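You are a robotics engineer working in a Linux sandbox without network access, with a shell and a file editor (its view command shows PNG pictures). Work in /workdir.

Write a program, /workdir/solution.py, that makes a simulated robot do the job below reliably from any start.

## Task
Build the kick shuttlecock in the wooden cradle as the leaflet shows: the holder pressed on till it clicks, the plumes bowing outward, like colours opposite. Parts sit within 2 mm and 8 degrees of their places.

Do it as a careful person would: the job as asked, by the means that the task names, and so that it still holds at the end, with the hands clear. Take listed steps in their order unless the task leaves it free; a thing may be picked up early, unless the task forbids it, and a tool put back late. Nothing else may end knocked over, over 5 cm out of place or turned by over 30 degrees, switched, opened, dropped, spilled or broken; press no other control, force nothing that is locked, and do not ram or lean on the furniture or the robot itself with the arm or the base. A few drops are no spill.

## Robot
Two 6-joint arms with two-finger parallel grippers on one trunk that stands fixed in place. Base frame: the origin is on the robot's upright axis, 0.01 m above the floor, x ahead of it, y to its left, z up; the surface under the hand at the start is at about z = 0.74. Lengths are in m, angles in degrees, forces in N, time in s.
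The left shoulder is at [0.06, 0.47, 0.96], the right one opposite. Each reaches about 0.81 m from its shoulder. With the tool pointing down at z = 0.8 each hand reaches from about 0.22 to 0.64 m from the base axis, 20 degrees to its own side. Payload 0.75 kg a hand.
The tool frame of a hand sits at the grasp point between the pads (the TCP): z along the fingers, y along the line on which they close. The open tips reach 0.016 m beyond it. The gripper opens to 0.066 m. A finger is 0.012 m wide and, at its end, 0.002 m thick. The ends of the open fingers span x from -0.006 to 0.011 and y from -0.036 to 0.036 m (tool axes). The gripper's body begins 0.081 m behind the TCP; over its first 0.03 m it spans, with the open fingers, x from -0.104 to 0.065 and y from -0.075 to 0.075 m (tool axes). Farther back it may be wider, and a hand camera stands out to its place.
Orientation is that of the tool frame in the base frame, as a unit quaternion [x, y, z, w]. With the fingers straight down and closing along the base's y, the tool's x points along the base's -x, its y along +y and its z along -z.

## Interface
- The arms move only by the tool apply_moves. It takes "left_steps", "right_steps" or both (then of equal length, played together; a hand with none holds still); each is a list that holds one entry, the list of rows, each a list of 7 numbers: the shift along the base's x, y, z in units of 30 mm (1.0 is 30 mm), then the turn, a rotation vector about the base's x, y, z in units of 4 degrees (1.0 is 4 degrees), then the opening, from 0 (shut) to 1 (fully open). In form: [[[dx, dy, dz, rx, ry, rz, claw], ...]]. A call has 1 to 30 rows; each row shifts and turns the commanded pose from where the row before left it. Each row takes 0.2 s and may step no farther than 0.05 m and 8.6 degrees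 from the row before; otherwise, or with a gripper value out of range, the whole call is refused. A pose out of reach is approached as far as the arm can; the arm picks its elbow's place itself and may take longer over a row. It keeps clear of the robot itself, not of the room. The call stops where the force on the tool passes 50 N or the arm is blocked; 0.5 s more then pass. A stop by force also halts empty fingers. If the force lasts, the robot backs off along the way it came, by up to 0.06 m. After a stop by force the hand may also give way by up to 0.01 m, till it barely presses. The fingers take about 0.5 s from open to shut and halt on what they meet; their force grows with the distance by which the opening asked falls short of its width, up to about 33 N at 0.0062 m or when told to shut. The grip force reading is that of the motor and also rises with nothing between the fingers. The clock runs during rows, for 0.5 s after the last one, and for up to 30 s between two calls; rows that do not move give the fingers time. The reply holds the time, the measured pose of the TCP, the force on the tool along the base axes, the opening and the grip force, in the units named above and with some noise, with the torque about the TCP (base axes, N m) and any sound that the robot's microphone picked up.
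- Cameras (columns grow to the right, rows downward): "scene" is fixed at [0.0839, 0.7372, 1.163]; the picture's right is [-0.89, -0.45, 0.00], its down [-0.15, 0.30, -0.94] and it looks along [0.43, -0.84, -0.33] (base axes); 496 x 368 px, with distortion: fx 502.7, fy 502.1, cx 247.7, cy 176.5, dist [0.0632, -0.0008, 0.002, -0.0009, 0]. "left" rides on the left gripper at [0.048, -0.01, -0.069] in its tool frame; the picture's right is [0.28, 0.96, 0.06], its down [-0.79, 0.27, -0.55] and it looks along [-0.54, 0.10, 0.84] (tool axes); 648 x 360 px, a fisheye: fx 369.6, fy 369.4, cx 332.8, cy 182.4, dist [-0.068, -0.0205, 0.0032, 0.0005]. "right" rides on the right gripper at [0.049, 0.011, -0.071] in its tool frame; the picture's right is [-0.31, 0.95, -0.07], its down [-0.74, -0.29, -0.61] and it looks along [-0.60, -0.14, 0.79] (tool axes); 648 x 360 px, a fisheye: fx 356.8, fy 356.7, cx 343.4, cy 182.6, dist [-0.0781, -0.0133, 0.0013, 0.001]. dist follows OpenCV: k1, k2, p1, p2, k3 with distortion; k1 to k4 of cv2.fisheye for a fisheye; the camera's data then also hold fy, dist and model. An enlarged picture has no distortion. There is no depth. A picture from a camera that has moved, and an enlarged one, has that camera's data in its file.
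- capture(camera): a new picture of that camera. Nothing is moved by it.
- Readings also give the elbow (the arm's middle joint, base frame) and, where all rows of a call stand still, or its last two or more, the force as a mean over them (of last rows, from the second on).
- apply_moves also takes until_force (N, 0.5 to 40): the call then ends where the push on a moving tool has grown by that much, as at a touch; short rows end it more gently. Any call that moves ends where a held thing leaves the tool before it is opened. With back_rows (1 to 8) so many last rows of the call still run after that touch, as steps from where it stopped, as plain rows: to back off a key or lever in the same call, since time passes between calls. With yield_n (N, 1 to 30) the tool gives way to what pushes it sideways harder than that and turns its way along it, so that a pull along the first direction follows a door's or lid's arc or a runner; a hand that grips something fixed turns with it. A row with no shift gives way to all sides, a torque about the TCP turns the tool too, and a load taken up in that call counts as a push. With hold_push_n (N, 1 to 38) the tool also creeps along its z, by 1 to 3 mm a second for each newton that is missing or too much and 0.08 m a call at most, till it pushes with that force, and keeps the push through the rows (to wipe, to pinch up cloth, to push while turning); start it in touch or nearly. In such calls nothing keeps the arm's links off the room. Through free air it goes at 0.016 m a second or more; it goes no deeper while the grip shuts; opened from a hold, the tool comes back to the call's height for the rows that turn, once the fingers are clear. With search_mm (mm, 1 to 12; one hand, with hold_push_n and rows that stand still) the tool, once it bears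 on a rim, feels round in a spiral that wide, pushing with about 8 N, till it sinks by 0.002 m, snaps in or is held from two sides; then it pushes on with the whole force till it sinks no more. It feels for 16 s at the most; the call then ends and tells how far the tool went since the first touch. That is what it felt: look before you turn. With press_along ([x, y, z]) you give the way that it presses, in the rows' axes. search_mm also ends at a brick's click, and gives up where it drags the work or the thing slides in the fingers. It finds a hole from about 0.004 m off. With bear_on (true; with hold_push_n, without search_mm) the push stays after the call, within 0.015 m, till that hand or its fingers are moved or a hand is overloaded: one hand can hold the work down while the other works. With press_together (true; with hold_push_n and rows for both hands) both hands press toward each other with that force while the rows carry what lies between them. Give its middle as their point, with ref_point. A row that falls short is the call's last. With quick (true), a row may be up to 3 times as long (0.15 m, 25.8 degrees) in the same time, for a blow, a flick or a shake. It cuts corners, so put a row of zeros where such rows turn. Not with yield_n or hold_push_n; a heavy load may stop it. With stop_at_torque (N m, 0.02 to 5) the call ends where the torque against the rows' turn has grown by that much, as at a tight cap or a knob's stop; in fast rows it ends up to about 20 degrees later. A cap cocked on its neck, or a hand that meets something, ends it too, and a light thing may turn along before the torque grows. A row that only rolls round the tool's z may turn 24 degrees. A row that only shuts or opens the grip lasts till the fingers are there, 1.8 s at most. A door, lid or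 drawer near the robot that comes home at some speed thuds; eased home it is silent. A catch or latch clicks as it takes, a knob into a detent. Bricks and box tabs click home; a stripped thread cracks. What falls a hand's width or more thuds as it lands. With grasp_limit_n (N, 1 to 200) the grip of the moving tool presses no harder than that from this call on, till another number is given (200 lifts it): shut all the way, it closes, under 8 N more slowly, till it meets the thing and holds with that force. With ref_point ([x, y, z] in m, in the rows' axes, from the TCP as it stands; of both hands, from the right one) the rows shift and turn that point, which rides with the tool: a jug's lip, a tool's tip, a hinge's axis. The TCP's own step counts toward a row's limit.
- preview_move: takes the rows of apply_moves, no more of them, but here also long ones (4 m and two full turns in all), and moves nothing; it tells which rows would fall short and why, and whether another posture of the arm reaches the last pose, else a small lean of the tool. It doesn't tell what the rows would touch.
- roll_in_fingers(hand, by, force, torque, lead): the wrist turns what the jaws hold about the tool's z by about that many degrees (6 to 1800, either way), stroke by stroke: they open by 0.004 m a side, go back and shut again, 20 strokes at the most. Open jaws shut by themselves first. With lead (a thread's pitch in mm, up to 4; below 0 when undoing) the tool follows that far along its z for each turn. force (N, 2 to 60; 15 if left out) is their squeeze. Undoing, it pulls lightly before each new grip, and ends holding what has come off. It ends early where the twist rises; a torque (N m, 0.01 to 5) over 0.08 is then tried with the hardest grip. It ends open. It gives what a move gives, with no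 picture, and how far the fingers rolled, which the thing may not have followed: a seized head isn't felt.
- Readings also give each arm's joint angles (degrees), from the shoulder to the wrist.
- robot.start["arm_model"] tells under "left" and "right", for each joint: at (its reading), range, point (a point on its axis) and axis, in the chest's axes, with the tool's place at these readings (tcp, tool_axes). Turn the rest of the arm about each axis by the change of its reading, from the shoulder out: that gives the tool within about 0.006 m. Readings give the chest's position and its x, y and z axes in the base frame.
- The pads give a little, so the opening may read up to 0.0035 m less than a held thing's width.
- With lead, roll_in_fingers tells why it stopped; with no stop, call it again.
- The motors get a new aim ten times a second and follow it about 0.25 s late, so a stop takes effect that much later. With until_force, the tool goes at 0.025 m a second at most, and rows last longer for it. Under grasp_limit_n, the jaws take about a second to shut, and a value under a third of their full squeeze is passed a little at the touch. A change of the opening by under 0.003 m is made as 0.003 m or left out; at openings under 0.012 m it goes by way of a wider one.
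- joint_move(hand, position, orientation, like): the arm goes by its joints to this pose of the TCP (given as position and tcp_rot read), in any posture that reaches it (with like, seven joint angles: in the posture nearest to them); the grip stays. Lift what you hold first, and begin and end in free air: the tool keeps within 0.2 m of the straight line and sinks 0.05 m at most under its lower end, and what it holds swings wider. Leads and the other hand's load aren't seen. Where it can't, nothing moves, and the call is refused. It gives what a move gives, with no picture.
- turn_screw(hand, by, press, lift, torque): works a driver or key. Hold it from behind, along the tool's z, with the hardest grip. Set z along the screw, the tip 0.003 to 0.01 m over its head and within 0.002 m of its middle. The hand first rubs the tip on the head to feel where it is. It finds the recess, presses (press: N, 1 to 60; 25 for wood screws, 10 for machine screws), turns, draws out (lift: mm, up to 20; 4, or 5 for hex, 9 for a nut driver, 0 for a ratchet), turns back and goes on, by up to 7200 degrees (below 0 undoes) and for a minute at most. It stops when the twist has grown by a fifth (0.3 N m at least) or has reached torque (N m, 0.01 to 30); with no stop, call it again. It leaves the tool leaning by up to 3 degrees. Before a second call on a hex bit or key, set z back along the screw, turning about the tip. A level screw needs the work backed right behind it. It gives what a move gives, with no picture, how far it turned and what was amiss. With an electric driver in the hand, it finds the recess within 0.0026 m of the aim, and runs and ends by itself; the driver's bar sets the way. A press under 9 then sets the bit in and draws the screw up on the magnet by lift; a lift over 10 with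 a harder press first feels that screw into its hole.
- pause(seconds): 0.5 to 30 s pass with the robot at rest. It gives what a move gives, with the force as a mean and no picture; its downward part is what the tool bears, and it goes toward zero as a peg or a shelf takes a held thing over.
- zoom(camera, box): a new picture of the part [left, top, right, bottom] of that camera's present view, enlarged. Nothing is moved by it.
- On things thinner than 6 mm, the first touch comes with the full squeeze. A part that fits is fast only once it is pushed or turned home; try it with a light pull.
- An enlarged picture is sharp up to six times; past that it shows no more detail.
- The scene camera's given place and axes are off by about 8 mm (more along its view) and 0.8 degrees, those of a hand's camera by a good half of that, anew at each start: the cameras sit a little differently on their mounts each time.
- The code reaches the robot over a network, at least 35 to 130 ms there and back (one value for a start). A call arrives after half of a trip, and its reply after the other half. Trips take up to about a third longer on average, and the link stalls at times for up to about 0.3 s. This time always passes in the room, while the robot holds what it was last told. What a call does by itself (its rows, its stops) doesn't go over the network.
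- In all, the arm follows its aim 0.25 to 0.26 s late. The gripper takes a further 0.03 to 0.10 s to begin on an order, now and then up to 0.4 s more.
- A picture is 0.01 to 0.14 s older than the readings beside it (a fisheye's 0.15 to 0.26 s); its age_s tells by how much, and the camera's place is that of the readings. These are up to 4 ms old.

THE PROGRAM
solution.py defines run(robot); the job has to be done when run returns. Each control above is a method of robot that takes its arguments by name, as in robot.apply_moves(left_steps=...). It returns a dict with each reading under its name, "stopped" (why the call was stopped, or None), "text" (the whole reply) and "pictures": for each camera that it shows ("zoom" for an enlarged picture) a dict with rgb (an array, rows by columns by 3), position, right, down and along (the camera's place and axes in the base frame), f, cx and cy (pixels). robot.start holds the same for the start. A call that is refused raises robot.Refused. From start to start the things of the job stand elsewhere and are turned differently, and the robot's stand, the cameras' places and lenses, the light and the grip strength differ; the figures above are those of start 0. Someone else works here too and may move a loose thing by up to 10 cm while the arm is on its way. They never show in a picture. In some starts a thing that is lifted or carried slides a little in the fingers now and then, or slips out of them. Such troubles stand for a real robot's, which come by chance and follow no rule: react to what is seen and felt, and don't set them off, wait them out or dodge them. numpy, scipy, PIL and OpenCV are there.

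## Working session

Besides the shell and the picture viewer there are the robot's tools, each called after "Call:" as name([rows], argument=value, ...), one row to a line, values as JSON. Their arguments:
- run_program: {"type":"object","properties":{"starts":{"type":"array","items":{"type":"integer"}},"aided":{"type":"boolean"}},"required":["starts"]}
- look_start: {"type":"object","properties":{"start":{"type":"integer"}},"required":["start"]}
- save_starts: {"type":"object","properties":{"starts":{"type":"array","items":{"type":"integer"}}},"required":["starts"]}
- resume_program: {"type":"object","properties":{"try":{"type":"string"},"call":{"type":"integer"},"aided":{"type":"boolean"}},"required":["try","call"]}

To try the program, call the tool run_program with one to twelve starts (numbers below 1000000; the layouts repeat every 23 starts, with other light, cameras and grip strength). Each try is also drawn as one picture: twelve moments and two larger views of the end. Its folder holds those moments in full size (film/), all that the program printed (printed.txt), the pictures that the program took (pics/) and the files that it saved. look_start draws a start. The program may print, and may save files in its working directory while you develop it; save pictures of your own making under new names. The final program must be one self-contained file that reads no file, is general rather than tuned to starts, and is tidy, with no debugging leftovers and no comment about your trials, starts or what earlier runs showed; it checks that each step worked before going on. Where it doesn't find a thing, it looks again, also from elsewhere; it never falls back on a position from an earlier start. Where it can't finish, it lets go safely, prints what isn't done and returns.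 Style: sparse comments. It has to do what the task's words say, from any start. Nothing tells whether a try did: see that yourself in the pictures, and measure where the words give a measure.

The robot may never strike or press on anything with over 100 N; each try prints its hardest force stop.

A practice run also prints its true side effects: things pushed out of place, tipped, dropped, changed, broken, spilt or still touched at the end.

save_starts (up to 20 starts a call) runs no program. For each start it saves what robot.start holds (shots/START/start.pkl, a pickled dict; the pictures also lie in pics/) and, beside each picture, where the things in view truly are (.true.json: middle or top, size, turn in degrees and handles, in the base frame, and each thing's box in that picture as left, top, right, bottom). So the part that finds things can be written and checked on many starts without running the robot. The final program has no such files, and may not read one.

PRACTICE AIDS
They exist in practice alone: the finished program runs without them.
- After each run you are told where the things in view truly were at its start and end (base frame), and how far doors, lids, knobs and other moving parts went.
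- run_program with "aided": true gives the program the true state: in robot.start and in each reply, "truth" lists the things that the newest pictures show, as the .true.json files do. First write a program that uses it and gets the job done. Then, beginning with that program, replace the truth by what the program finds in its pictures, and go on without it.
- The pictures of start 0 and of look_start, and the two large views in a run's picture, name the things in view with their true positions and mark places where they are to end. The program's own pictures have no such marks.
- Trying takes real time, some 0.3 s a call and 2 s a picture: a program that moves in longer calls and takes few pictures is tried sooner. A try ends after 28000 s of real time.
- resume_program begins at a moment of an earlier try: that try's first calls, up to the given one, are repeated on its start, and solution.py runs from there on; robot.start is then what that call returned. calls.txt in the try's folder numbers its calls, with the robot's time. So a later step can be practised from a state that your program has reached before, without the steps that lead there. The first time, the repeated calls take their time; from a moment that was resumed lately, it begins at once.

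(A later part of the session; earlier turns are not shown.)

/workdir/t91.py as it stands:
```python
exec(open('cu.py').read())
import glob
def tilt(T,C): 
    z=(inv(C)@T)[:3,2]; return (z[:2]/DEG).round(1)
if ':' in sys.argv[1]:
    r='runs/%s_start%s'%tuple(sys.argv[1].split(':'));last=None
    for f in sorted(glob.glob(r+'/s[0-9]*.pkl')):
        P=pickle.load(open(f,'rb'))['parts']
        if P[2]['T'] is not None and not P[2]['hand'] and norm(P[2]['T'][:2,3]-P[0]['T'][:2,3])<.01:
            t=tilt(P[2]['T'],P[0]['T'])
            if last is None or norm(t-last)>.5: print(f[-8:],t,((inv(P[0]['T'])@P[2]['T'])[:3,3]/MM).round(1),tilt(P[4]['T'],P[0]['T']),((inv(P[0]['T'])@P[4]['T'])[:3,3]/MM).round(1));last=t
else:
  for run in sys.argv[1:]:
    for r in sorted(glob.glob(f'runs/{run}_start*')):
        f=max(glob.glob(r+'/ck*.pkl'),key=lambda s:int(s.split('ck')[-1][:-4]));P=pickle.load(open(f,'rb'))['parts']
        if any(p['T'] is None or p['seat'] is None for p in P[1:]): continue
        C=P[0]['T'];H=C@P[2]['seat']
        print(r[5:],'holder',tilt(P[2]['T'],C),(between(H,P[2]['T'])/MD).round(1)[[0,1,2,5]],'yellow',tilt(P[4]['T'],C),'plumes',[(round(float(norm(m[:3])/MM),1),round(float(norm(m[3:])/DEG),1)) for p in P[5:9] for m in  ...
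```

Call:
run_program(starts=[125,148,92,93,94,98,99,100,101,104])

```text
start 125: the program ran to its end; ended at 1436 s after 681 calls; force stops 0; side effects: none; picture: runs/063_start125/film.png
truly, at the start (base frame, m): rubber foot middle [0.322, 0.13, 0.766], turned -163.0 degrees; steel washer middle [0.515, 0.135, 0.772], turned -93.0 degrees; red disc middle [0.443, 0.122, 0.772], turned 104.0 degrees; yellow disc middle [0.587, 0.15, 0.772], turned 108.0 degrees; pink plume middle [0.31, 0.006, 0.757], turned -163.0 degrees; green plume middle [0.576, -0.025, 0.757], turned 95.0 degrees; pink plume middle [0.512, -0.174, 0.757], turned -101.0 degrees; green plume middle [0.53, -0.01, 0.757], turned 83.0 degrees; feather holder middle [0.404, -0.044, 0.766], turned -122.0 degrees; tension disc middle [0.501, 0.229, 0.773], turned 99.0 degrees; peg board middle [0.521, 0.136, 0.765], turned -79.0 degrees; tension disc middle [0.49, 0.295, 0.773], turned 99.0 degrees; tension buffer middle [0.573, 0.241, 0.767], turned 99.0 degrees; brass pillar middle [0.562, 0.307, 0.776], turned 99.0 degrees; parts board middle [0.572, 0.275, 0.766], turned -81.0 degrees; thread guide middle [0.65, 0.254, 0.792], turned 99.0 degrees
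truly, at the end (base frame, m): rubber foot middle [0.478, 0.003, 0.778], turned 125.0 degrees; steel washer middle [0.478, 0.003, 0.776], turned -135.0 degrees; red disc middle [0.478, 0.003, 0.778], turned 151.0 degrees; yellow disc middle [0.478, 0.003, 0.781], turned 95.0 degrees; pink plume middle [0.474, 0.034, 0.857], turned 105.0 degrees; green plume middle [0.51, 0.007, 0.857], turned 15.0 degrees; pink plume middle [0.483, -0.028, 0.857], turned -75.0 degrees; green plume middle [0.447, -0.002, 0.857], turned -165.0 degrees; feather holder middle [0.478, 0.003, 0.796], turned -165.0 degrees; tension disc middle [0.49, 0.295, 0.773], turned 99.0 degrees; brass pillar middle [0.562, 0.307, 0.776], turned 99.0 degrees; tension disc middle [0.501, 0.229, 0.773], turned 99.0 degrees; folded red t-shirt middle [0.667, -0.364, 0.783], turned -76.0 degrees; parts board middle [0.572, 0.275, 0.766], turned -81.0 degrees
The shuttlecock is built.

start 148: the program ran to its end; ended at 1510 s after 782 calls; force stops 0; side effects: none; picture: runs/063_start148/film.png
truly, at the start (base frame, m): rubber foot middle [0.322, 0.13, 0.766], turned -163.0 degrees; steel washer middle [0.515, 0.136, 0.772], turned -93.0 degrees; red disc middle [0.443, 0.122, 0.772], turned 104.0 degrees; yellow disc middle [0.587, 0.149, 0.772], turned 108.0 degrees; pink plume middle [0.31, 0.006, 0.757], turned -163.0 degrees; green plume middle [0.576, -0.026, 0.757], turned 96.0 degrees; pink plume middle [0.511, -0.173, 0.757], turned -100.0 degrees; green plume middle [0.535, 0.004, 0.759], turned 82.0 degrees; feather holder middle [0.404, -0.044, 0.766], turned -122.0 degrees; tension disc middle [0.501, 0.229, 0.773], turned 99.0 degrees; tension disc middle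 [0.49, 0.295, 0.773], turned 99.0 degrees; peg board middle [0.521, 0.136, 0.765], turned -79.0 degrees; tension buffer middle [0.573, 0.241, 0.767], turned 99.0 degrees; brass pillar middle [0.562, 0.307, 0.776], turned 99.0 degrees; parts board middle [0.572, 0.275, 0.766], turned -81.0 degrees; feather block middle [0.546, -0.109, 0.764], turned -81.0 degrees
truly, at the end (base frame, m): rubber foot middle [0.478, 0.002, 0.778], turned 124.0 degrees; steel washer middle [0.477, 0.002, 0.776], turned -61.0 degrees; red disc middle [0.478, 0.003, 0.779], turned 165.0 degrees; yellow disc middle [0.478, 0.003, 0.781], turned 93.0 degrees; pink plume middle [0.474, 0.034, 0.858], turned 103.0 degrees; green plume middle [0.509, 0.009, 0.858], turned 13.0 degrees; pink plume middle [0.488, -0.028, 0.858], turned -77.0 degrees; green plume middle [0.446, -0.001, 0.857], turned -167.0 degrees; feather holder middle [0.478, 0.002, 0.796], turned -77.0 degrees; tension disc middle [0.49, 0.295, 0.773], turned 99.0 degrees; brass pillar middle [0.562, 0.307, 0.776], turned 99.0 degrees; tension disc middle [0.501, 0.229, 0.773], turned 99.0 degrees; folded red t-shirt middle [0.667, -0.364, 0.783], turned -76.0 degrees; parts board middle [0.572, 0.275, 0.766], turned -81.0 degrees
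The shuttlecock is built.

start 92: the program ran to its end; ended at 1241 s after 651 calls; force stops 0; side effects: none; picture: runs/063_start92/film.png
truly, at the start (base frame, m): rubber foot middle [0.358, -0.084, 0.753], turned -109.0 degrees; steel washer middle [0.487, 0.064, 0.758], turned -73.0 degrees; red disc middle [0.418, 0.065, 0.759], turned 81.0 degrees; yellow disc middle [0.556, 0.064, 0.759], turned -72.0 degrees; pink plume middle [0.586, -0.059, 0.743], turned 7.0 degrees; green plume middle [0.415, 0.192, 0.743], turned 28.0 degrees; pink plume middle [0.645, -0.075, 0.743], turned -15.0 degrees; green plume middle [0.669, -0.19, 0.743], turned 123.0 degrees; feather holder middle [0.274, -0.198, 0.753], turned 111.0 degrees; folded red t-shirt middle [0.579, -0.462, 0.771], turned -87.0 degrees; folded red t-shirt middle [0.582, -0.458, 0.75], turned -90.0 degrees; feather block middle [0.504, -0.173, 0.751], turned -110.0 degrees; peg board middle [0.493, 0.065, 0.752], turned -90.0 degrees; tension disc middle [0.533, 0.152, 0.76], turned 95.0 degrees; tension disc middle [0.527, 0.215, 0.76], turned 95.0 degrees; tension buffer middle [0.602, 0.159, 0.754], turned 95.0 degrees
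truly, at the end (base frame, m): rubber foot middle [0.467, -0.065, 0.764], turned -137.0 degrees; steel washer middle [0.467, -0.065, 0.762], turned -101.0 degrees; red disc middle [0.468, -0.065, 0.764], turned 129.0 degrees; yellow disc middle [0.468, -0.065, 0.767], turned -71.0 degrees; pink plume middle [0.467, -0.034, 0.839], turned 92.0 degrees; green plume middle [0.497, -0.067, 0.839], turned 2.0 degrees; pink plume middle [0.468, -0.094, 0.839], turned -88.0 degrees; green plume middle [0.437, -0.061, 0.839], turned -178.0 degrees; feather holder middle [0.467, -0.065, 0.781], turned 2.0 degrees; folded red t-shirt middle [0.579, -0.462, 0.771], turned -87.0 degrees; folded red t-shirt middle [0.582, -0.458, 0.75], turned -90.0 degrees; spool seat middle [0.542, 0.631, 0.745], turned 99.0 degrees
The shuttlecock is built.

start 93: the program ran to its end; ended at 1473 s after 752 calls; force stops 0; side effects: none; picture: runs/063_start93/film.png
truly, at the start (base frame, m): rubber foot middle [0.278, -0.188, 0.763], turned -87.0 degrees; steel washer middle [0.432, -0.006, 0.768], turned -91.0 degrees; red disc middle [0.363, 0.007, 0.769], turned -102.0 degrees; yellow disc middle [0.501, -0.018, 0.769], turned 68.0 degrees; pink plume middle [0.46, 0.075, 0.754], turned 65.0 degrees; green plume middle [0.496, -0.152, 0.763], turned 50.0 degrees; pink plume middle [0.338, -0.102, 0.753], turned -179.0 degrees; green plume middle [0.576, -0.127, 0.754], turned 98.0 degrees; feather holder middle [0.272, -0.021, 0.763], turned 48.0 degrees; feather block middle [0.43, -0.223, 0.761], turned -111.0 degrees; peg board middle [0.438, -0.007, 0.762], turned -100.0 degrees; tension disc middle [0.516, 0.15, 0.77], turned 55.0 degrees; tension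 disc middle [0.554, 0.203, 0.77], turned 55.0 degrees; tension buffer middle [0.574, 0.108, 0.764], turned 55.0 degrees; brass pillar middle [0.612, 0.161, 0.773], turned 55.0 degrees; parts board middle [0.597, 0.132, 0.763], turned -125.0 degrees
truly, at the end (base frame, m): rubber foot middle [0.442, -0.095, 0.774], turned -161.0 degrees; steel washer middle [0.442, -0.095, 0.772], turned -86.0 degrees; red disc middle [0.442, -0.095, 0.775], turned -112.0 degrees; yellow disc middle [0.442, -0.095, 0.777], turned 104.0 degrees; pink plume middle [0.436, -0.125, 0.851], turned -101.0 degrees; green plume middle [0.472, -0.099, 0.851], turned -11.0 degrees; pink plume middle [0.447, -0.065, 0.851], turned 79.0 degrees; green plume middle [0.412, -0.085, 0.851], turned 169.0 degrees; feather holder middle [0.442, -0.095, 0.792], turned -11.0 degrees; folded red t-shirt middle [0.465, -0.507, 0.781], turned -100.0 degrees; folded red t-shirt middle [0.469, -0.504, 0.76], turned -102.0 degrees; feather block middle [0.43, -0.223, 0.761], turned -111.0 degrees
Trouble: the yellow disc is not in its place
The shuttlecock is built.

start 94: the program ran to its end; ended at 1158 s after 592 calls; force stops 0; side effects: none; picture: runs/063_start94/film.png
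truly, at the start (base frame, m): rubber foot middle [0.503, 0.018, 0.762], turned -94.0 degrees; steel washer middle [0.465, 0.093, 0.768], turned 125.0 degrees; red disc middle [0.398, 0.092, 0.768], turned 106.0 degrees; yellow disc middle [0.533, 0.094, 0.768], turned 99.0 degrees; pink plume middle [0.586, -0.189, 0.755], turned 61.0 degrees; green plume middle [0.265, -0.129, 0.755], turned 133.0 degrees; pink plume middle [0.34, 0.03, 0.755], turned -150.0 degrees; green plume middle [0.49, -0.072, 0.755], turned 81.0 degrees; feather holder middle [0.3, 0.106, 0.762], turned 52.0 degrees; feather block middle [0.398, -0.156, 0.76], turned -98.0 degrees; tension disc middle [0.567, 0.215, 0.769], turned 95.0 degrees; tension disc middle [0.562, 0.276, 0.769], turned 95.0 degrees; peg board middle [0.471, 0.093, 0.761], turned -89.0 degrees; brass pillar middle [0.629, 0.282, 0.773], turned 95.0 degrees; tension buffer middle [0.634, 0.221, 0.764], turned 95.0 degrees; parts board middle [0.636, 0.252, 0.762], turned -85.0 degrees
truly, at the end (base frame, m): rubber foot middle [0.438, -0.016, 0.774], turned -165.0 degrees; steel washer middle [0.438, -0.016, 0.772], turned -175.0 degrees; red disc middle [0.438, -0.016, 0.774], turned 167.0 degrees; yellow disc middle [0.438, -0.016, 0.776], turned 130.0 degrees; pink plume middle [0.435, -0.044, 0.846], turned -97.0 degrees; green plume middle [0.468, -0.015, 0.846], turned -7.0 degrees; pink plume middle [0.439, 0.013, 0.846], turned 83.0 degrees; green plume middle [0.409, -0.012, 0.846], turned 173.0 degrees; feather holder middle [0.438, -0.016, 0.79], turned -7.0 degrees; folded red t-shirt middle [0.489, -0.424, 0.781], turned -96.0 degrees; folded red t-shirt middle [0.492, -0.421, 0.76], turned -99.0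 degrees; tension disc middle [0.562, 0.276, 0.769], turned 95.0 degrees
The shuttlecock is built.

start 98: the program ran to its end; ended at 1368 s after 755 calls; force stops 0; side effects: none; picture: runs/063_start98/film.png
truly, at the start (base frame, m): rubber foot middle [0.318, 0.059, 0.754], turned 139.0 degrees; steel washer middle [0.458, 0.16, 0.76], turned 122.0 degrees; red disc middle [0.531, 0.183, 0.761], turned -56.0 degrees; yellow disc middle [0.386, 0.137, 0.761], turned 124.0 degrees; pink plume middle [0.605, 0.046, 0.745], turned -23.0 degrees; green plume middle [0.69, 0.092, 0.745], turned -175.0 degrees; pink plume middle [0.494, -0.16, 0.745], turned -118.0 degrees; green plume middle [0.459, -0.031, 0.745], turned 120.0 degrees; feather holder middle [0.318, -0.038, 0.754], turned 9.0 degrees; peg board middle [0.464, 0.162, 0.753], turned -73.0 degrees; tension disc middle [0.504, 0.272, 0.761], turned 112.0 degrees; tension disc middle [0.479, 0.335, 0.761], turned 112.0 degrees; tension buffer middle [0.572, 0.3, 0.755], turned 112.0 degrees; brass pillar middle [0.547, 0.362, 0.763], turned 112.0 degrees; parts board middle [0.565, 0.333, 0.753], turned -68.0 degrees; thread guide middle [0.646, 0.329, 0.78], turned 112.0 degrees
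truly, at the end (base frame, m): rubber foot middle [0.499, 0.038, 0.767], turned -145.0 degrees; steel washer middle [0.499, 0.038, 0.764], turned -177.0 degrees; red disc middle [0.498, 0.038, 0.767], turned -27.0 degrees; yellow disc middle [0.498, 0.038, 0.77], turned 49.0 degrees; pink plume middle [0.504, 0.005, 0.849], turned -79.0 degrees; green plume middle [0.532, 0.041, 0.849], turned 12.0 degrees; pink plume middle [0.489, 0.069, 0.849], turned 101.0 degrees; green plume middle [0.466, 0.035, 0.849], turned -168.0 degrees; feather holder middle [0.499, 0.038, 0.785], turned 11.0 degrees; tension disc middle [0.479, 0.335, 0.761], turned 112.0 degrees; brass pillar middle [0.547, 0.362, 0.763], turned 112.0 degrees; tension disc middle [0.504, 0.272, 0.761], turned 112.0 degrees; brass thumb nut middle [0.622, 0.389, 0.757], turned 112.0 degrees; parts board middle [0.565, 0.333, 0.753], turned -68.0 degrees; thread guide middle [0.646, 0.329, 0.78], turned 112.0 degrees; tension buffer middle [0.572, 0.3, 0.755], turned 112.0 degrees
The shuttlecock is built.

start 99: the program ran to its end; ended at 1505 s after 716 calls; force stops 0; side effects: none; picture: runs/063_start99/film.png
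truly, at the start (base frame, m): rubber foot middle [0.348, 0.098, 0.757], turned -158.0 degrees; steel washer middle [0.513, 0.04, 0.763], turned -115.0 degrees; red disc middle [0.583, 0.037, 0.763], turned -59.0 degrees; yellow disc middle [0.442, 0.041, 0.763], turned 89.0 degrees; pink plume middle [0.593, -0.084, 0.749], turned 144.0 degrees; green plume middle [0.416, -0.162, 0.749], turned 54.0 degrees; pink plume middle [0.382, -0.03, 0.749], turned -103.0 degrees; green plume middle [0.608, -0.13, 0.746], turned 31.0 degrees; feather holder middle [0.282, -0.084, 0.757], turned -143.0 degrees; tension disc middle [0.526, 0.155, 0.763], turned 100.0 degrees; peg board middle [0.518, 0.039, 0.756], turned -91.0 degrees; tension disc middle [0.515, 0.214, 0.763], turned 100.0 degrees; tension buffer middle [0.591, 0.166, 0.758], turned 100.0 degrees; brass pillar middle [0.58, 0.226, 0.768], turned 100.0 degrees; parts board middle [0.59, 0.197, 0.756], turned -80.0 degrees; thread guide middle [0.66, 0.179, 0.78], turned 100.0 degrees
truly, at the end (base frame, m): rubber foot middle [0.475, -0.085, 0.769], turned 157.0 degrees; steel washer middle [0.475, -0.085, 0.767], turned 178.0 degrees; red disc middle [0.474, -0.085, 0.769], turned -20.0 degrees; yellow disc middle [0.475, -0.085, 0.772], turned 13.0 degrees; pink plume middle [0.475, -0.116, 0.845], turned -93.0 degrees; green plume middle [0.505, -0.084, 0.845], turned -3.0 degrees; pink plume middle [0.476, -0.055, 0.845], turned 87.0 degrees; green plume middle [0.444, -0.084, 0.845], turned 177.0 degrees; feather holder middle [0.475, -0.085, 0.786], turned -3.0 degrees; folded red t-shirt middle [0.553, -0.49, 0.775], turned -92.0 degrees; folded red t-shirt middle [0.556, -0.486, 0.754], turned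 -95.0 degrees; feather block middle [0.497, -0.231, 0.755], turned -101.0 degrees
Trouble: the feather holder is not where it was expected
The shuttlecock is built.

start 100: the program ran to its end; ended at 1335 s after 727 calls; force stops 0; side effects: none; picture: runs/063_start100/film.png
truly, at the start (base frame, m): rubber foot middle [0.406, 0.32, 0.759], turned 67.0 degrees; steel washer middle [0.428, 0.228, 0.765], turned -50.0 degrees; red disc middle [0.494, 0.254, 0.766], turned 96.0 degrees; yellow disc middle [0.36, 0.202, 0.766], turned 117.0 degrees; pink plume middle [0.481, -0.075, 0.742], turned 83.0 degrees; green plume middle [0.325, -0.046, 0.749], turned -179.0 degrees; pink plume middle [0.632, 0.135, 0.751], turned 129.0 degrees; green plume middle [0.591, 0.089, 0.751], turned -76.0 degrees; feather holder middle [0.319, 0.086, 0.759], turned -37.0 degrees; feather block middle [0.508, 0.007, 0.776], turned -91.0 degrees; peg board middle [0.432, 0.23, 0.758], turned -69.0 degrees; tension disc middle [0.61, 0.373, 0.765], turned 126.0 degrees; brass pillar middle [0.664, 0.412, 0.769], turned 126.0 degrees; tension disc middle [0.645, 0.323, 0.765], turned 126.0 degrees; parts board middle [0.686, 0.39, 0.758], turned -54.0 degrees; tension buffer middle [0.7, 0.362, 0.76], turned 126.0 degrees
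truly, at the end (base frame, m): rubber foot middle [0.501, 0.122, 0.771], turned -39.0 degrees; steel washer middle [0.5, 0.122, 0.769], turned -112.0 degrees; red disc middle [0.5, 0.122, 0.772], turned 32.0 degrees; yellow disc middle [0.501, 0.122, 0.774], turned 70.0 degrees; pink plume middle [0.495, 0.093, 0.85], turned -92.0 degrees; green plume middle [0.531, 0.127, 0.85], turned -2.0 degrees; pink plume middle [0.497, 0.155, 0.849], turned 88.0 degrees; green plume middle [0.468, 0.124, 0.849], turned 178.0 degrees; feather holder middle [0.501, 0.123, 0.789], turned -92.0 degrees; tension disc middle [0.61, 0.373, 0.765], turned 126.0 degrees; folded red t-shirt middle [0.593, -0.279, 0.777], turned -90.0 degrees; brass pillar middle [0.664, 0.412, 0.769], turned 126.0 degrees; peg board middle [0.433, 0.229, 0.758], turned -68.0 degrees
The shuttlecock is built.

start 101: the program ran to its end; ended at 1563 s after 747 calls; force stops 0; side effects: none; picture: runs/063_start101/film.png
truly, at the start (base frame, m): 
truly, at the end (base frame, m): rubber foot middle [0.481, 0.02, 0.782], turned 37.0 degrees; steel washer middle [0.481, 0.019, 0.78], turned -14.0 degrees; red disc middle [0.481, 0.019, 0.782], turned -3.0 degrees; yellow disc middle [0.481, 0.019, 0.785], turned -47.0 degrees; pink plume middle [0.483, 0.051, 0.859], turned 87.0 degrees; green plume middle [0.513, 0.022, 0.859], turned -3.0 degrees; pink plume middle [0.476, -0.011, 0.859], turned -93.0 degrees; green plume middle [0.451, 0.025, 0.859], turned 177.0 degrees; feather holder middle [0.481, 0.02, 0.799], turned -3.0 degrees; folded red t-shirt middle [0.564, -0.384, 0.788], turned -91.0 degrees; folded red t-shirt middle [0.567, -0.38, 0.767], turned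 -94.0 degrees; tension disc middle [0.543, 0.263, 0.776], turned 115.0 degrees; brass pillar middle [0.603, 0.292, 0.779], turned 115.0 degrees
Trouble: the pink plume is not where it was expected
Trouble: the green plume is not where it was expected
The shuttlecock is built.

start 104: the simulator could not run this start; take another
```

```bash
cd /workdir && for s in 93 99 101; do echo "== $s"; grep -B5 -A1 TROUBLE runs/063_start$s/log.txt | cut -c1-170; done; echo; grep -c "glide off" runs/063_start*/log.txt; grep NOTE runs/063_start*/log.txt | grep -v snap | cut -c1-200; OMP_NUM_THREADS=1 python t91.py 063 2>&1 | tail -14 | cut -c1-200
```

```text
== 93
[697]     off [-0.97  0.05 20.92  0.43  0.1  -0.03] [1.4 0.9 1.6] [-1.26 -2.63  3.62]
[704]   refit yellow disc 0.813 380 0 [0.69 0.61] [-0.4 -0.2  0.  -0.2  0.3 -0.4  0.1  0.3 -0.2] #44
[704]     off [ 0.08  0.14 13.48 -0.4   0.65  0.13] [ 1.8  0.5 -1.2] [-1.3  -2.66  3.64]
[719]   refit yellow disc 0.624 300 17 [0.7  0.63] [-0.3  0.2 -0.4  0.   0.2  0. ] #45
[719]     off [  0.34  -0.46   7.07 -23.07   1.05  61.87]
[719] TROUBLE the yellow disc is not in its place build>mount>release
[800]   stack #46
== 99
[762]     off [-0.08 -0.15 -0.09  0.29 -0.34  0.  ]
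[762] CHECKPOINT 222 done yellow disc
[766]   direct [0.99 0.25]
[766] pick feather holder right 0.318 0.033 [-0.   -0.   16.63] [ 0.17 -0.02 -0.98] [ 64.12  34.09  98.92 -14.32  45.61  78.65]
[774]   close feather holder 0.005 212 [0. 0. 0. 0. 0. 0.] #43
[774] TROUBLE the feather holder is not where it was expected build>mount>take>close_on
[855]   stack #44
== 101
[1138]     off [-0.02  0.05 -0.63 -0.36 -0.01  0.25]
[1138] CHECKPOINT 330 done feather holder
[1139]   direct [0.3  0.37]
[1152] pick pink plume right 2.589 0.013 [ 0.22  0.   28.72] [ 0.5   0.21 -0.84] [ 46.31  54.59  64.51 -29.25  33.09  95.29]
[1168]   close pink plume 0.028 212 [-0.29 -0.14 -0.09 -0.16 -0.03 -0.16] #66
[1168] TROUBLE the pink plume is not where it was expected build>mount>take>close_on
[1253]   stack #67
--
[1636]   refit green plume 0.644 258 11 [] [-0.   0.  -0.   1.  -0.4  1.6] #103
[1636]   hold 2.2 [ 0.27  0.94 -1.94 -0.65 -1.38 -0.71] pinch [ 1.1  -0.42 43.2 ]
[1638]   close green plume 0.655 71 [-2.45  0.89  1.43 -1.05  1.35 -0.96] #104
[1641]   close green plume 0.615 25 [-2.27  0.43  1.19 -1.27  0.88 -0.64] #105
[1644]   close green plume 0.108 31 [-2.3   0.37  1.29 -1.33  0.98 -0.59] #106
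[1644] TROUBLE the green plume is not where it was expected build>mount>regrasp>hand_over>close_on
[1648]   refit green plume 0.78 175 0 [] [ 0. -0.  0.] #107

runs/063_start100/log.txt:0
runs/063_start101/log.txt:0
runs/063_start104/log.txt:0
runs/063_start125/log.txt:0
runs/063_start148/log.txt:0
runs/063_start92/log.txt:0
runs/063_start93/log.txt:0
runs/063_start94/log.txt:0
runs/063_start98/log.txt:0
runs/063_start99/log.txt:1
runs/063_start104/log.txt:[2646]   NOTE 1264.5 None thud, thud, thud, thud
063_start100 holder [-1.3  1.2] [ 0.4 -0.3  0.6 -1.4] yellow [-0.4  1.8] plumes [(1.3, 5.9), (1.0, 7.6), (1.1, 5.6), (1.5, 6.1)]
063_start101 holder [0.3 0.2] [ 0.4 -0.4 -0.1 -0.7] yellow [-1.   0.5] plumes [(1.5, 4.5), (1.5, 5.8), (1.1, 6.1), (1.5, 5.9)]
063_start125 holder [-0.5 -0.3] [ 0.9  0.4 -0.4  0.8] yellow [-2.  -0.9] plumes [(0.3, 5.4), (1.1, 5.1), (1.2, 5.6), (1.0, 5.7)]
063_start148 holder [-0.3 -0.2] [-0.  -0.2  0.2 -0.2] yellow [-1.9  0. ] plumes [(0.6, 4.6), (0.9, 5.3), (1.0, 5.9), (1.0, 4.0)]
063_start92 holder [-0.5  0.7] [-0.1  0.7  0.4 -0.4] yellow [-1.4  0.6] plumes [(1.8, 3.8), (1.1, 4.9), (1.6, 5.2), (0.7, 6.5)]
063_start93 holder [ 0.1 -0.1] [-0.5  0.   0.8 -0.7] yellow [-1.9 -1.1] plumes [(1.1, 4.3), (0.9, 4.0), (1.9, 5.0), (1.5, 6.2)]
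063_start94 holder [0.1 0.4] [ 0.5 -0.8  0.3  0.7] yellow [-1.4 -0.2] plumes [(0.5, 3.8), (1.5, 5.1), (0.9, 6.0), (1.6, 4.1)]
063_start98 holder [-0.3  0.1] [-0.8  0.3  0.2 -0. ] yellow [-0.4  0.8] plumes [(1.4, 4.1), (1.0, 5.8), (0.5, 6.2), (2.0, 5.4)]
063_start99 holder [ 0.1 -0.3] [-0.2 -0.4  0.5  0.2] yellow [ 0.4 -1.2] plumes [(1.2, 3.8), (0.9, 4.7), (1.1, 4.3), (1.4, 4.7)]
```

```bash
cd /workdir && ls runs/063_start104 | grep -v "^s[0-9]" | tr '\n' ' '; echo; grep -n CHECKPOINT runs/063_start104/log.txt | tail -4; tail -22 runs/063_start104/log.txt | cut -c1-200; tail -8 runs/063_start104/times.txt; cat runs/063_start104/printed.txt | head; grep -l "thud, thud" runs/*/log.txt
```

```text
ck104.pkl ck118.pkl ck146.pkl ck167.pkl ck204.pkl ck227.pkl ck240.pkl ck261.pkl ck294.pkl ck308.pkl ck339.pkl ck358.pkl ck384.pkl ck495.pkl ck520.pkl ck54.pkl ck541.pkl ck621.pkl ck673.pkl ck73.pkl log.txt moves.pkl pics printed.txt solution.py times.txt views1.pkl views2.pkl views3.pkl 
254:[1497] CHECKPOINT 520 done pink plume
266:[1547] CHECKPOINT 541 held green plume
288:[2551] CHECKPOINT 621 survey 2 of 24 views
298:[2771] CHECKPOINT 673 survey 3 of 24 views
[2551] CHECKPOINT 621 survey 2 of 24 views
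[2553]   direct [1.71 0.17]
[2553] TROUBLE the feather holder is not to be seen build>mount
[2646]   NOTE 1264.5 None thud, thud, thud, thud
[2706]   stack #116
[2706]     yellow disc 0.004 228.019 [ 0.18  1.08 13.43 -1.83 -1.57 -0.03]
[2715] feather holder [0.82 0.29 0.  ]
[2732] yellow disc [0.69 0.36 0.36 0.33 0.27 0.26 0.25 0.2  0.07 0.01 0.01 0.   0.   0.   0.  ]
[2744] pink plume [0.84 0.8  0.35 0.31 0.3  0.14 0.05 0.04 0.02]
[2761] green plume [0.81 0.59 0.39 0.31 0.3  0.28 0.25 0.24 0.21 0.17 0.15 0.04]
[2771] CHECKPOINT 673 survey 3 of 24 views
[2781]   direct [1.87 0.12]
[2782] pick yellow disc left 3.6 0.047 [0.   0.   1.58] [ 0.75 -0.11 -0.66] [ 48.76  55.02  70.1  -69.74  30.73  93.46]
[2798]   close yellow disc 0.639 93 [-0.65 -0.05  0.61  0.49 -0.26 -0.01] #117
[2800]   close yellow disc 0.484 89 [-0.03 -0.09  1.85  0.65  0.65 -0.01] #118
[2801]   close yellow disc 0.408 86 [ 0.02 -0.07  1.84  0.44  0.45 -0.01] #119
[2803]   close yellow disc 0.389 86 [ 0.06 -0.19  1.89  0.5   0.36 -0.01] #120
[2822]   refit yellow disc 0.244 130 1 [] [-0.  0.  0.] #121
[2822]   hold 36.4 [-0.52 -0.12  1.86  0.12  3.89 -0.14] pinch [0.01 0.11 3.75]
[2860]   refit yellow disc 0.251 249 30 [] [ 0.   0.   0.  -0.4  1.3  1.6] #122
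[2860]   hold 36.4 [-0.52 -0.12  1.8  -0.23  3.7   0.27] pinch [0.07 0.14 3.72]
[2861]   path right 28 -0.0 [20.   18.88]
684 apply_moves 2801.9 0.4 1424.8 401.0
685 zoom 2802.3 0.6 None 401.0
686 apply_moves 2803.0 6.1 1427.0 401.1
687 apply_moves 2809.1 11.7 1430.0 401.1
688 zoom 2820.8 0.9 None 401.1
689 apply_moves 2821.9 27.5 1437.4 401.4
690 apply_moves 2849.4 8.1 1439.3 401.4
691 zoom 2857.5 0.9 None 401.4
Trouble: the yellow disc is not where it was expected
Trouble: the yellow disc is not where it was expected
Trouble: the green plume is not where it was expected
Trouble: the feather holder is not to be seen
runs/050_start59/log.txt
runs/051_start67/log.txt
runs/063_start104/log.txt
```

```bash
cd /workdir && grep -n "TROUBLE\|NOTE\|CHECKPOINT\|pressed" runs/063_start104/log.txt | cut -c1-170; sed -n 255,288p runs/063_start104/log.txt | cut -c1-220; sed -n 538,575p runs/063_start104/times.txt | awk '{printf "%s:%s:%s:%s  ", $1,substr($2,1,1),$4,$5} END {print ""}'; grep -B3 -A2 "thud, thud" runs/050_start59/log.txt runs/051_start67/log.txt | cut -c1-200
```

```text
12:[325] CHECKPOINT 54 survey 1 of 26 views
23:[363] CHECKPOINT 73 held rubber foot
35:[402]   pressed 22 [ 0.8  0.4 17. ] [ 465.89 -119.1   792.12] [ 0.19  0.13 -3.71]
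40:[412] CHECKPOINT 104 done rubber foot
51:[446] CHECKPOINT 118 held steel washer
65:[517] CHECKPOINT 146 done steel washer
76:[543] CHECKPOINT 167 held red disc
92:[606] CHECKPOINT 204 done red disc
105:[641] CHECKPOINT 227 held yellow disc
107:[682] TROUBLE the yellow disc is not where it was expected build>mount>insert>new_view>measure
115:[695] CHECKPOINT 240 held yellow disc
122:[793] TROUBLE the yellow disc is not where it was expected build>mount>insert>new_view>measure
131:[827] CHECKPOINT 261 held yellow disc
146:[971] CHECKPOINT 294 done yellow disc
157:[988] CHECKPOINT 308 held feather holder
169:[1094]   NOTE 653.8 None snap
170:[1094]   pressed 16 [ 2.5  1.7 16.5] [ 465.82 -121.25  813.7 ] [-0.36  0.19 -6.9 ]
173:[1121] CHECKPOINT 339 done feather holder
184:[1153] CHECKPOINT 358 held pink plume
198:[1208] CHECKPOINT 384 done pink plume
239:[1418] CHECKPOINT 495 held pink plume
254:[1497] CHECKPOINT 520 done pink plume
266:[1547] CHECKPOINT 541 held green plume
280:[1670] TROUBLE the green plume is not where it was expected build>mount>release>height>measure
288:[2551] CHECKPOINT 621 survey 2 of 24 views
290:[2553] TROUBLE the feather holder is not to be seen build>mount
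291:[2646]   NOTE 1264.5 None thud, thud, thud, thud
298:[2771] CHECKPOINT 673 survey 3 of 24 views
[1498]   direct [inf 1.5]
[1518] pick green plume right 5.312 0.013 [ 3.3  -0.   54.85] [-0.3  -0.46 -0.83] [ 47.44  45.32  84.26 -10.18  84.68 -74.65]
[1529]   path right 29 -0.0 [4.01 2.17]
[1536]   close green plume 0.736 162 [ 0.93  0.16  1.36  0.35 -1.17  0.21] #104
[1538]   close green plume 0.73 149 [ 0.92  0.3   1.36  0.51 -1.38  0.23] #105
[1539]   close green plume 0.745 145 [ 0.94  0.31  1.19  0.65 -1.37  0.17] #106
[1543]   close green plume 0.729 138 [ 1.    0.09  1.49  0.61 -1.61  0.13] #107
[1547]   refit green plume 0.798 90 1 [] [ 0. -0. -0.] #108
[1547]   hold 2.2 [-5.11 -0.1   1.4  -2.26 -3.82 -1.83] pinch [ 2.67 -0.29 51.31]
[1547]   room 20.0
[1547]   direct or taken 5.849 5.423
[1547] CHECKPOINT 541 held green plume
[1547]   path right 12 -0.319 [6.34 5.84]
[1567]   refit green plume 0.7 223 0 [0.75 0.34 0.67] [-0.3 -0.2 -0.2  0.2 -0.5 -0. ] #109
[1567]     off [13.2  -0.67 40.18 -0.19  2.   -4.1 ] [-0.5 -0.8  2.2] [ 2.49  0.18 50.13]
[1567] insert green plume right 5.849338048605876 [ 56.76  33.06  91.51 -72.79  55.53 112.28] [ 34.53  49.52  53.79  55.63  59.71 139.38]
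[1577]   refit green plume 0.656 252 8 [0.74 0.48 0.64] [-0.3 -0.2 -0.2  0.1 -0.6  0.1] #110
[1577]     off [ 0.96 -0.32 22.63  0.15 -0.08  2.09] [ 2.4  5.  -1.4] [ 2.42  0.32 50.01]
[1603]   refit green plume 0.552 398 20 [0.75 0.48 0.68] [-0.3 -0.2 -0.3 -0.5  0.2  0.1  0.1 -0.6  0.1] #111
[1603]     off [ 0.97 -0.3  22.68  0.29 -0.08  2.83] [ 2.4  5.  -1.4] [ 2.37  0.33 50.05]
[1624]   refit green plume 0.652 381 11 [0.74 0.51 0.69] [-0.2 -0.2 -0.2 -0.5  0.1  0.1  0.4 -1.   0.1] #112
[1624]     off [ 0.05  0.03 17.8  -0.94 -0.05 -3.53] [-2.  -1.2 -1.2] [ 2.27  0.53 49.93]
[1633]   refit green plume 0.7 236 0 [0.73 0.65 0.69] [-0.5 -0.2 -0.1  0.2 -0.8  0.2] #113
[1633]     off [ 0.35  0.13 10.87  1.39 -0.55 -3.29] [1.2 0.8 1.7] [ 2.23  0.55 49.87]
[1670]   refit green plume 0.143 243 4 [0.62 0.15 0.14] [-0.5 -0.1 -0.2  0.3 -0.7  0.2] #114
[1670] TROUBLE the green plume is not where it was expected build>mount>release>height>measure
[2473]   stack #115
[2473]     pink plume 0.052 177.756 [-0.16  1.76 -0.03  3.94  3.13  2.16]
[2473]     pink plume 0.024 185.787 [ 0.02  2.02 -0.97 -4.26  0.09  1.86]
[2473]     feather holder 0.007 156.114 [ 0.16 -1.43  0.93  0.32  0.59 -2.2 ]
[2514] feather holder [0.28 0.26 0.19 0.19 0.18 0.18 0.18 0.18 0.17 0.17 0.15 0.14 0.14 0.13 0.11 0.09 0.09 0.08 0.08 0.07 0.06 0.06 0.05 0.04 0.04 0.04 0.01]
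[2529] pink plume [0.28 0.28 0.26 0.23 0.22 0.2  0.19 0.16 0.15 0.14 0.14 0.13 0.12 0.11 0.11 0.08 0.08 0.03]
[2542] green plume [0.68 0.32 0.25 0.21 0.21 0.15 0.15 0.14 0.09 0.07 0.05]
[2551] CHECKPOINT 621 survey 2 of 24 views
538:z:0.8:None  539:a:1.0:1032.0  540:a:2.2:1034.8  541:z:0.8:None  542:a:1.7:1037.1  543:a:5.5:1043.6  544:a:0.7:1044.6  545:a:2.2:1047.3  546:a:5.2:1055.0  547:a:1.0:1056.5  548:z:0.7:None  549:z:0.8:None  550:a:1.9:1059.1  551:z:1.0:None  552:z:0.7:None  553:a:5.5:1067.5  554:z:1.1:None  555:z:0.7:None  556:a:7.8:1080.1  557:a:0.8:1081.2  558:z:0.7:None  559:z:0.6:None  560:a:7.4:1088.7  561:z:0.9:None  562:z:0.9:None  563:a:7.6:1090.5  564:a:6.7:1091.7  565:a:18.2:1095.1  566:z:0.9:None  567:z:0.9:None  568:a:23.3:1099.1  569:a:32.1:1103.5  570:a:47.1:1110.1  571:a:42.6:1116.7  572:a:8.7:1118.0  573:z:0.8:None  574:a:17.6:1120.9  575:z:0.9:None  
runs/050_start59/log.txt-[1378]   direct or taken inf 3.395
runs/050_start59/log.txt-[1379] handover 1.24 [  62.61   39.22  104.5  -127.     90.02   82.76] [35.96 32.6  68.04 63.04 62.78 80.85] [ 0.44 -0.09  0.99] [ 35.63   0.   115.5 ]
runs/050_start59/log.txt-[1386]   path right 44 -0.0 [13.57 20.  ]
runs/050_start59/log.txt:[1392]   NOTE 1127.8 stopped in row 5 (right hand): the held thing left the tool; the commanded pose is now the measured one thud, thud
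runs/050_start59/log.txt-[1392] TROUBLE the right arm was stopped: stopped in row 5 (right hand): the held thing left the tool; the commanded pose is now the measured one build>mount>regrasp>hand_over
runs/050_start59/log.txt-[1463]   stack #113
--
runs/051_start67/log.txt-[3304]   hold 31.7 [-2.08  0.48  2.58 -0.1  -4.66  0.42] pinch [ 0.27  2.38 17.26]
runs/051_start67/log.txt-[3307]   NOTE 2532.0 stopped in row 5 (left hand): the arm was blocked (hand on the other arm); the commanded pose is now the measured one None
runs/051_start67/log.txt-[3307] TROUBLE the left arm was stopped: stopped in row 5 (left hand): the arm was blocked (hand on the other arm); the commanded pose is now the measured one build>mount>regr
runs/051_start67/log.txt:[3308]   NOTE 2533.9 stopped in row 6 (left hand): the arm was blocked (hand on the other arm); the commanded pose is now the measured one thud, thud
runs/051_start67/log.txt-[3308] TROUBLE the left arm was stopped: stopped in row 6 (left hand): the arm was blocked (hand on the other arm); the commanded pose is now the measured one withdraw>free_ha
runs/051_start67/log.txt-[3309]   NOTE 2535.7 stopped in row 6 (left hand): the arm was blocked (hand on the other arm); the commanded pose is now the measured one None
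```

```bash
cd /workdir/runs/063_start104 && python - <<'EOF'
import cv2, numpy as np, glob, pickle
ims=[cv2.imread(f's{n}.jpg') for n in (112,113,114,115)]
W=max(i.shape[1] for i in ims)
cv2.imwrite('/tmp/v.png', np.vstack([np.pad(i,((0,0),(0,W-i.shape[1]),(0,0))) for i in ims]))
EOF
```

```text
(no output)
```

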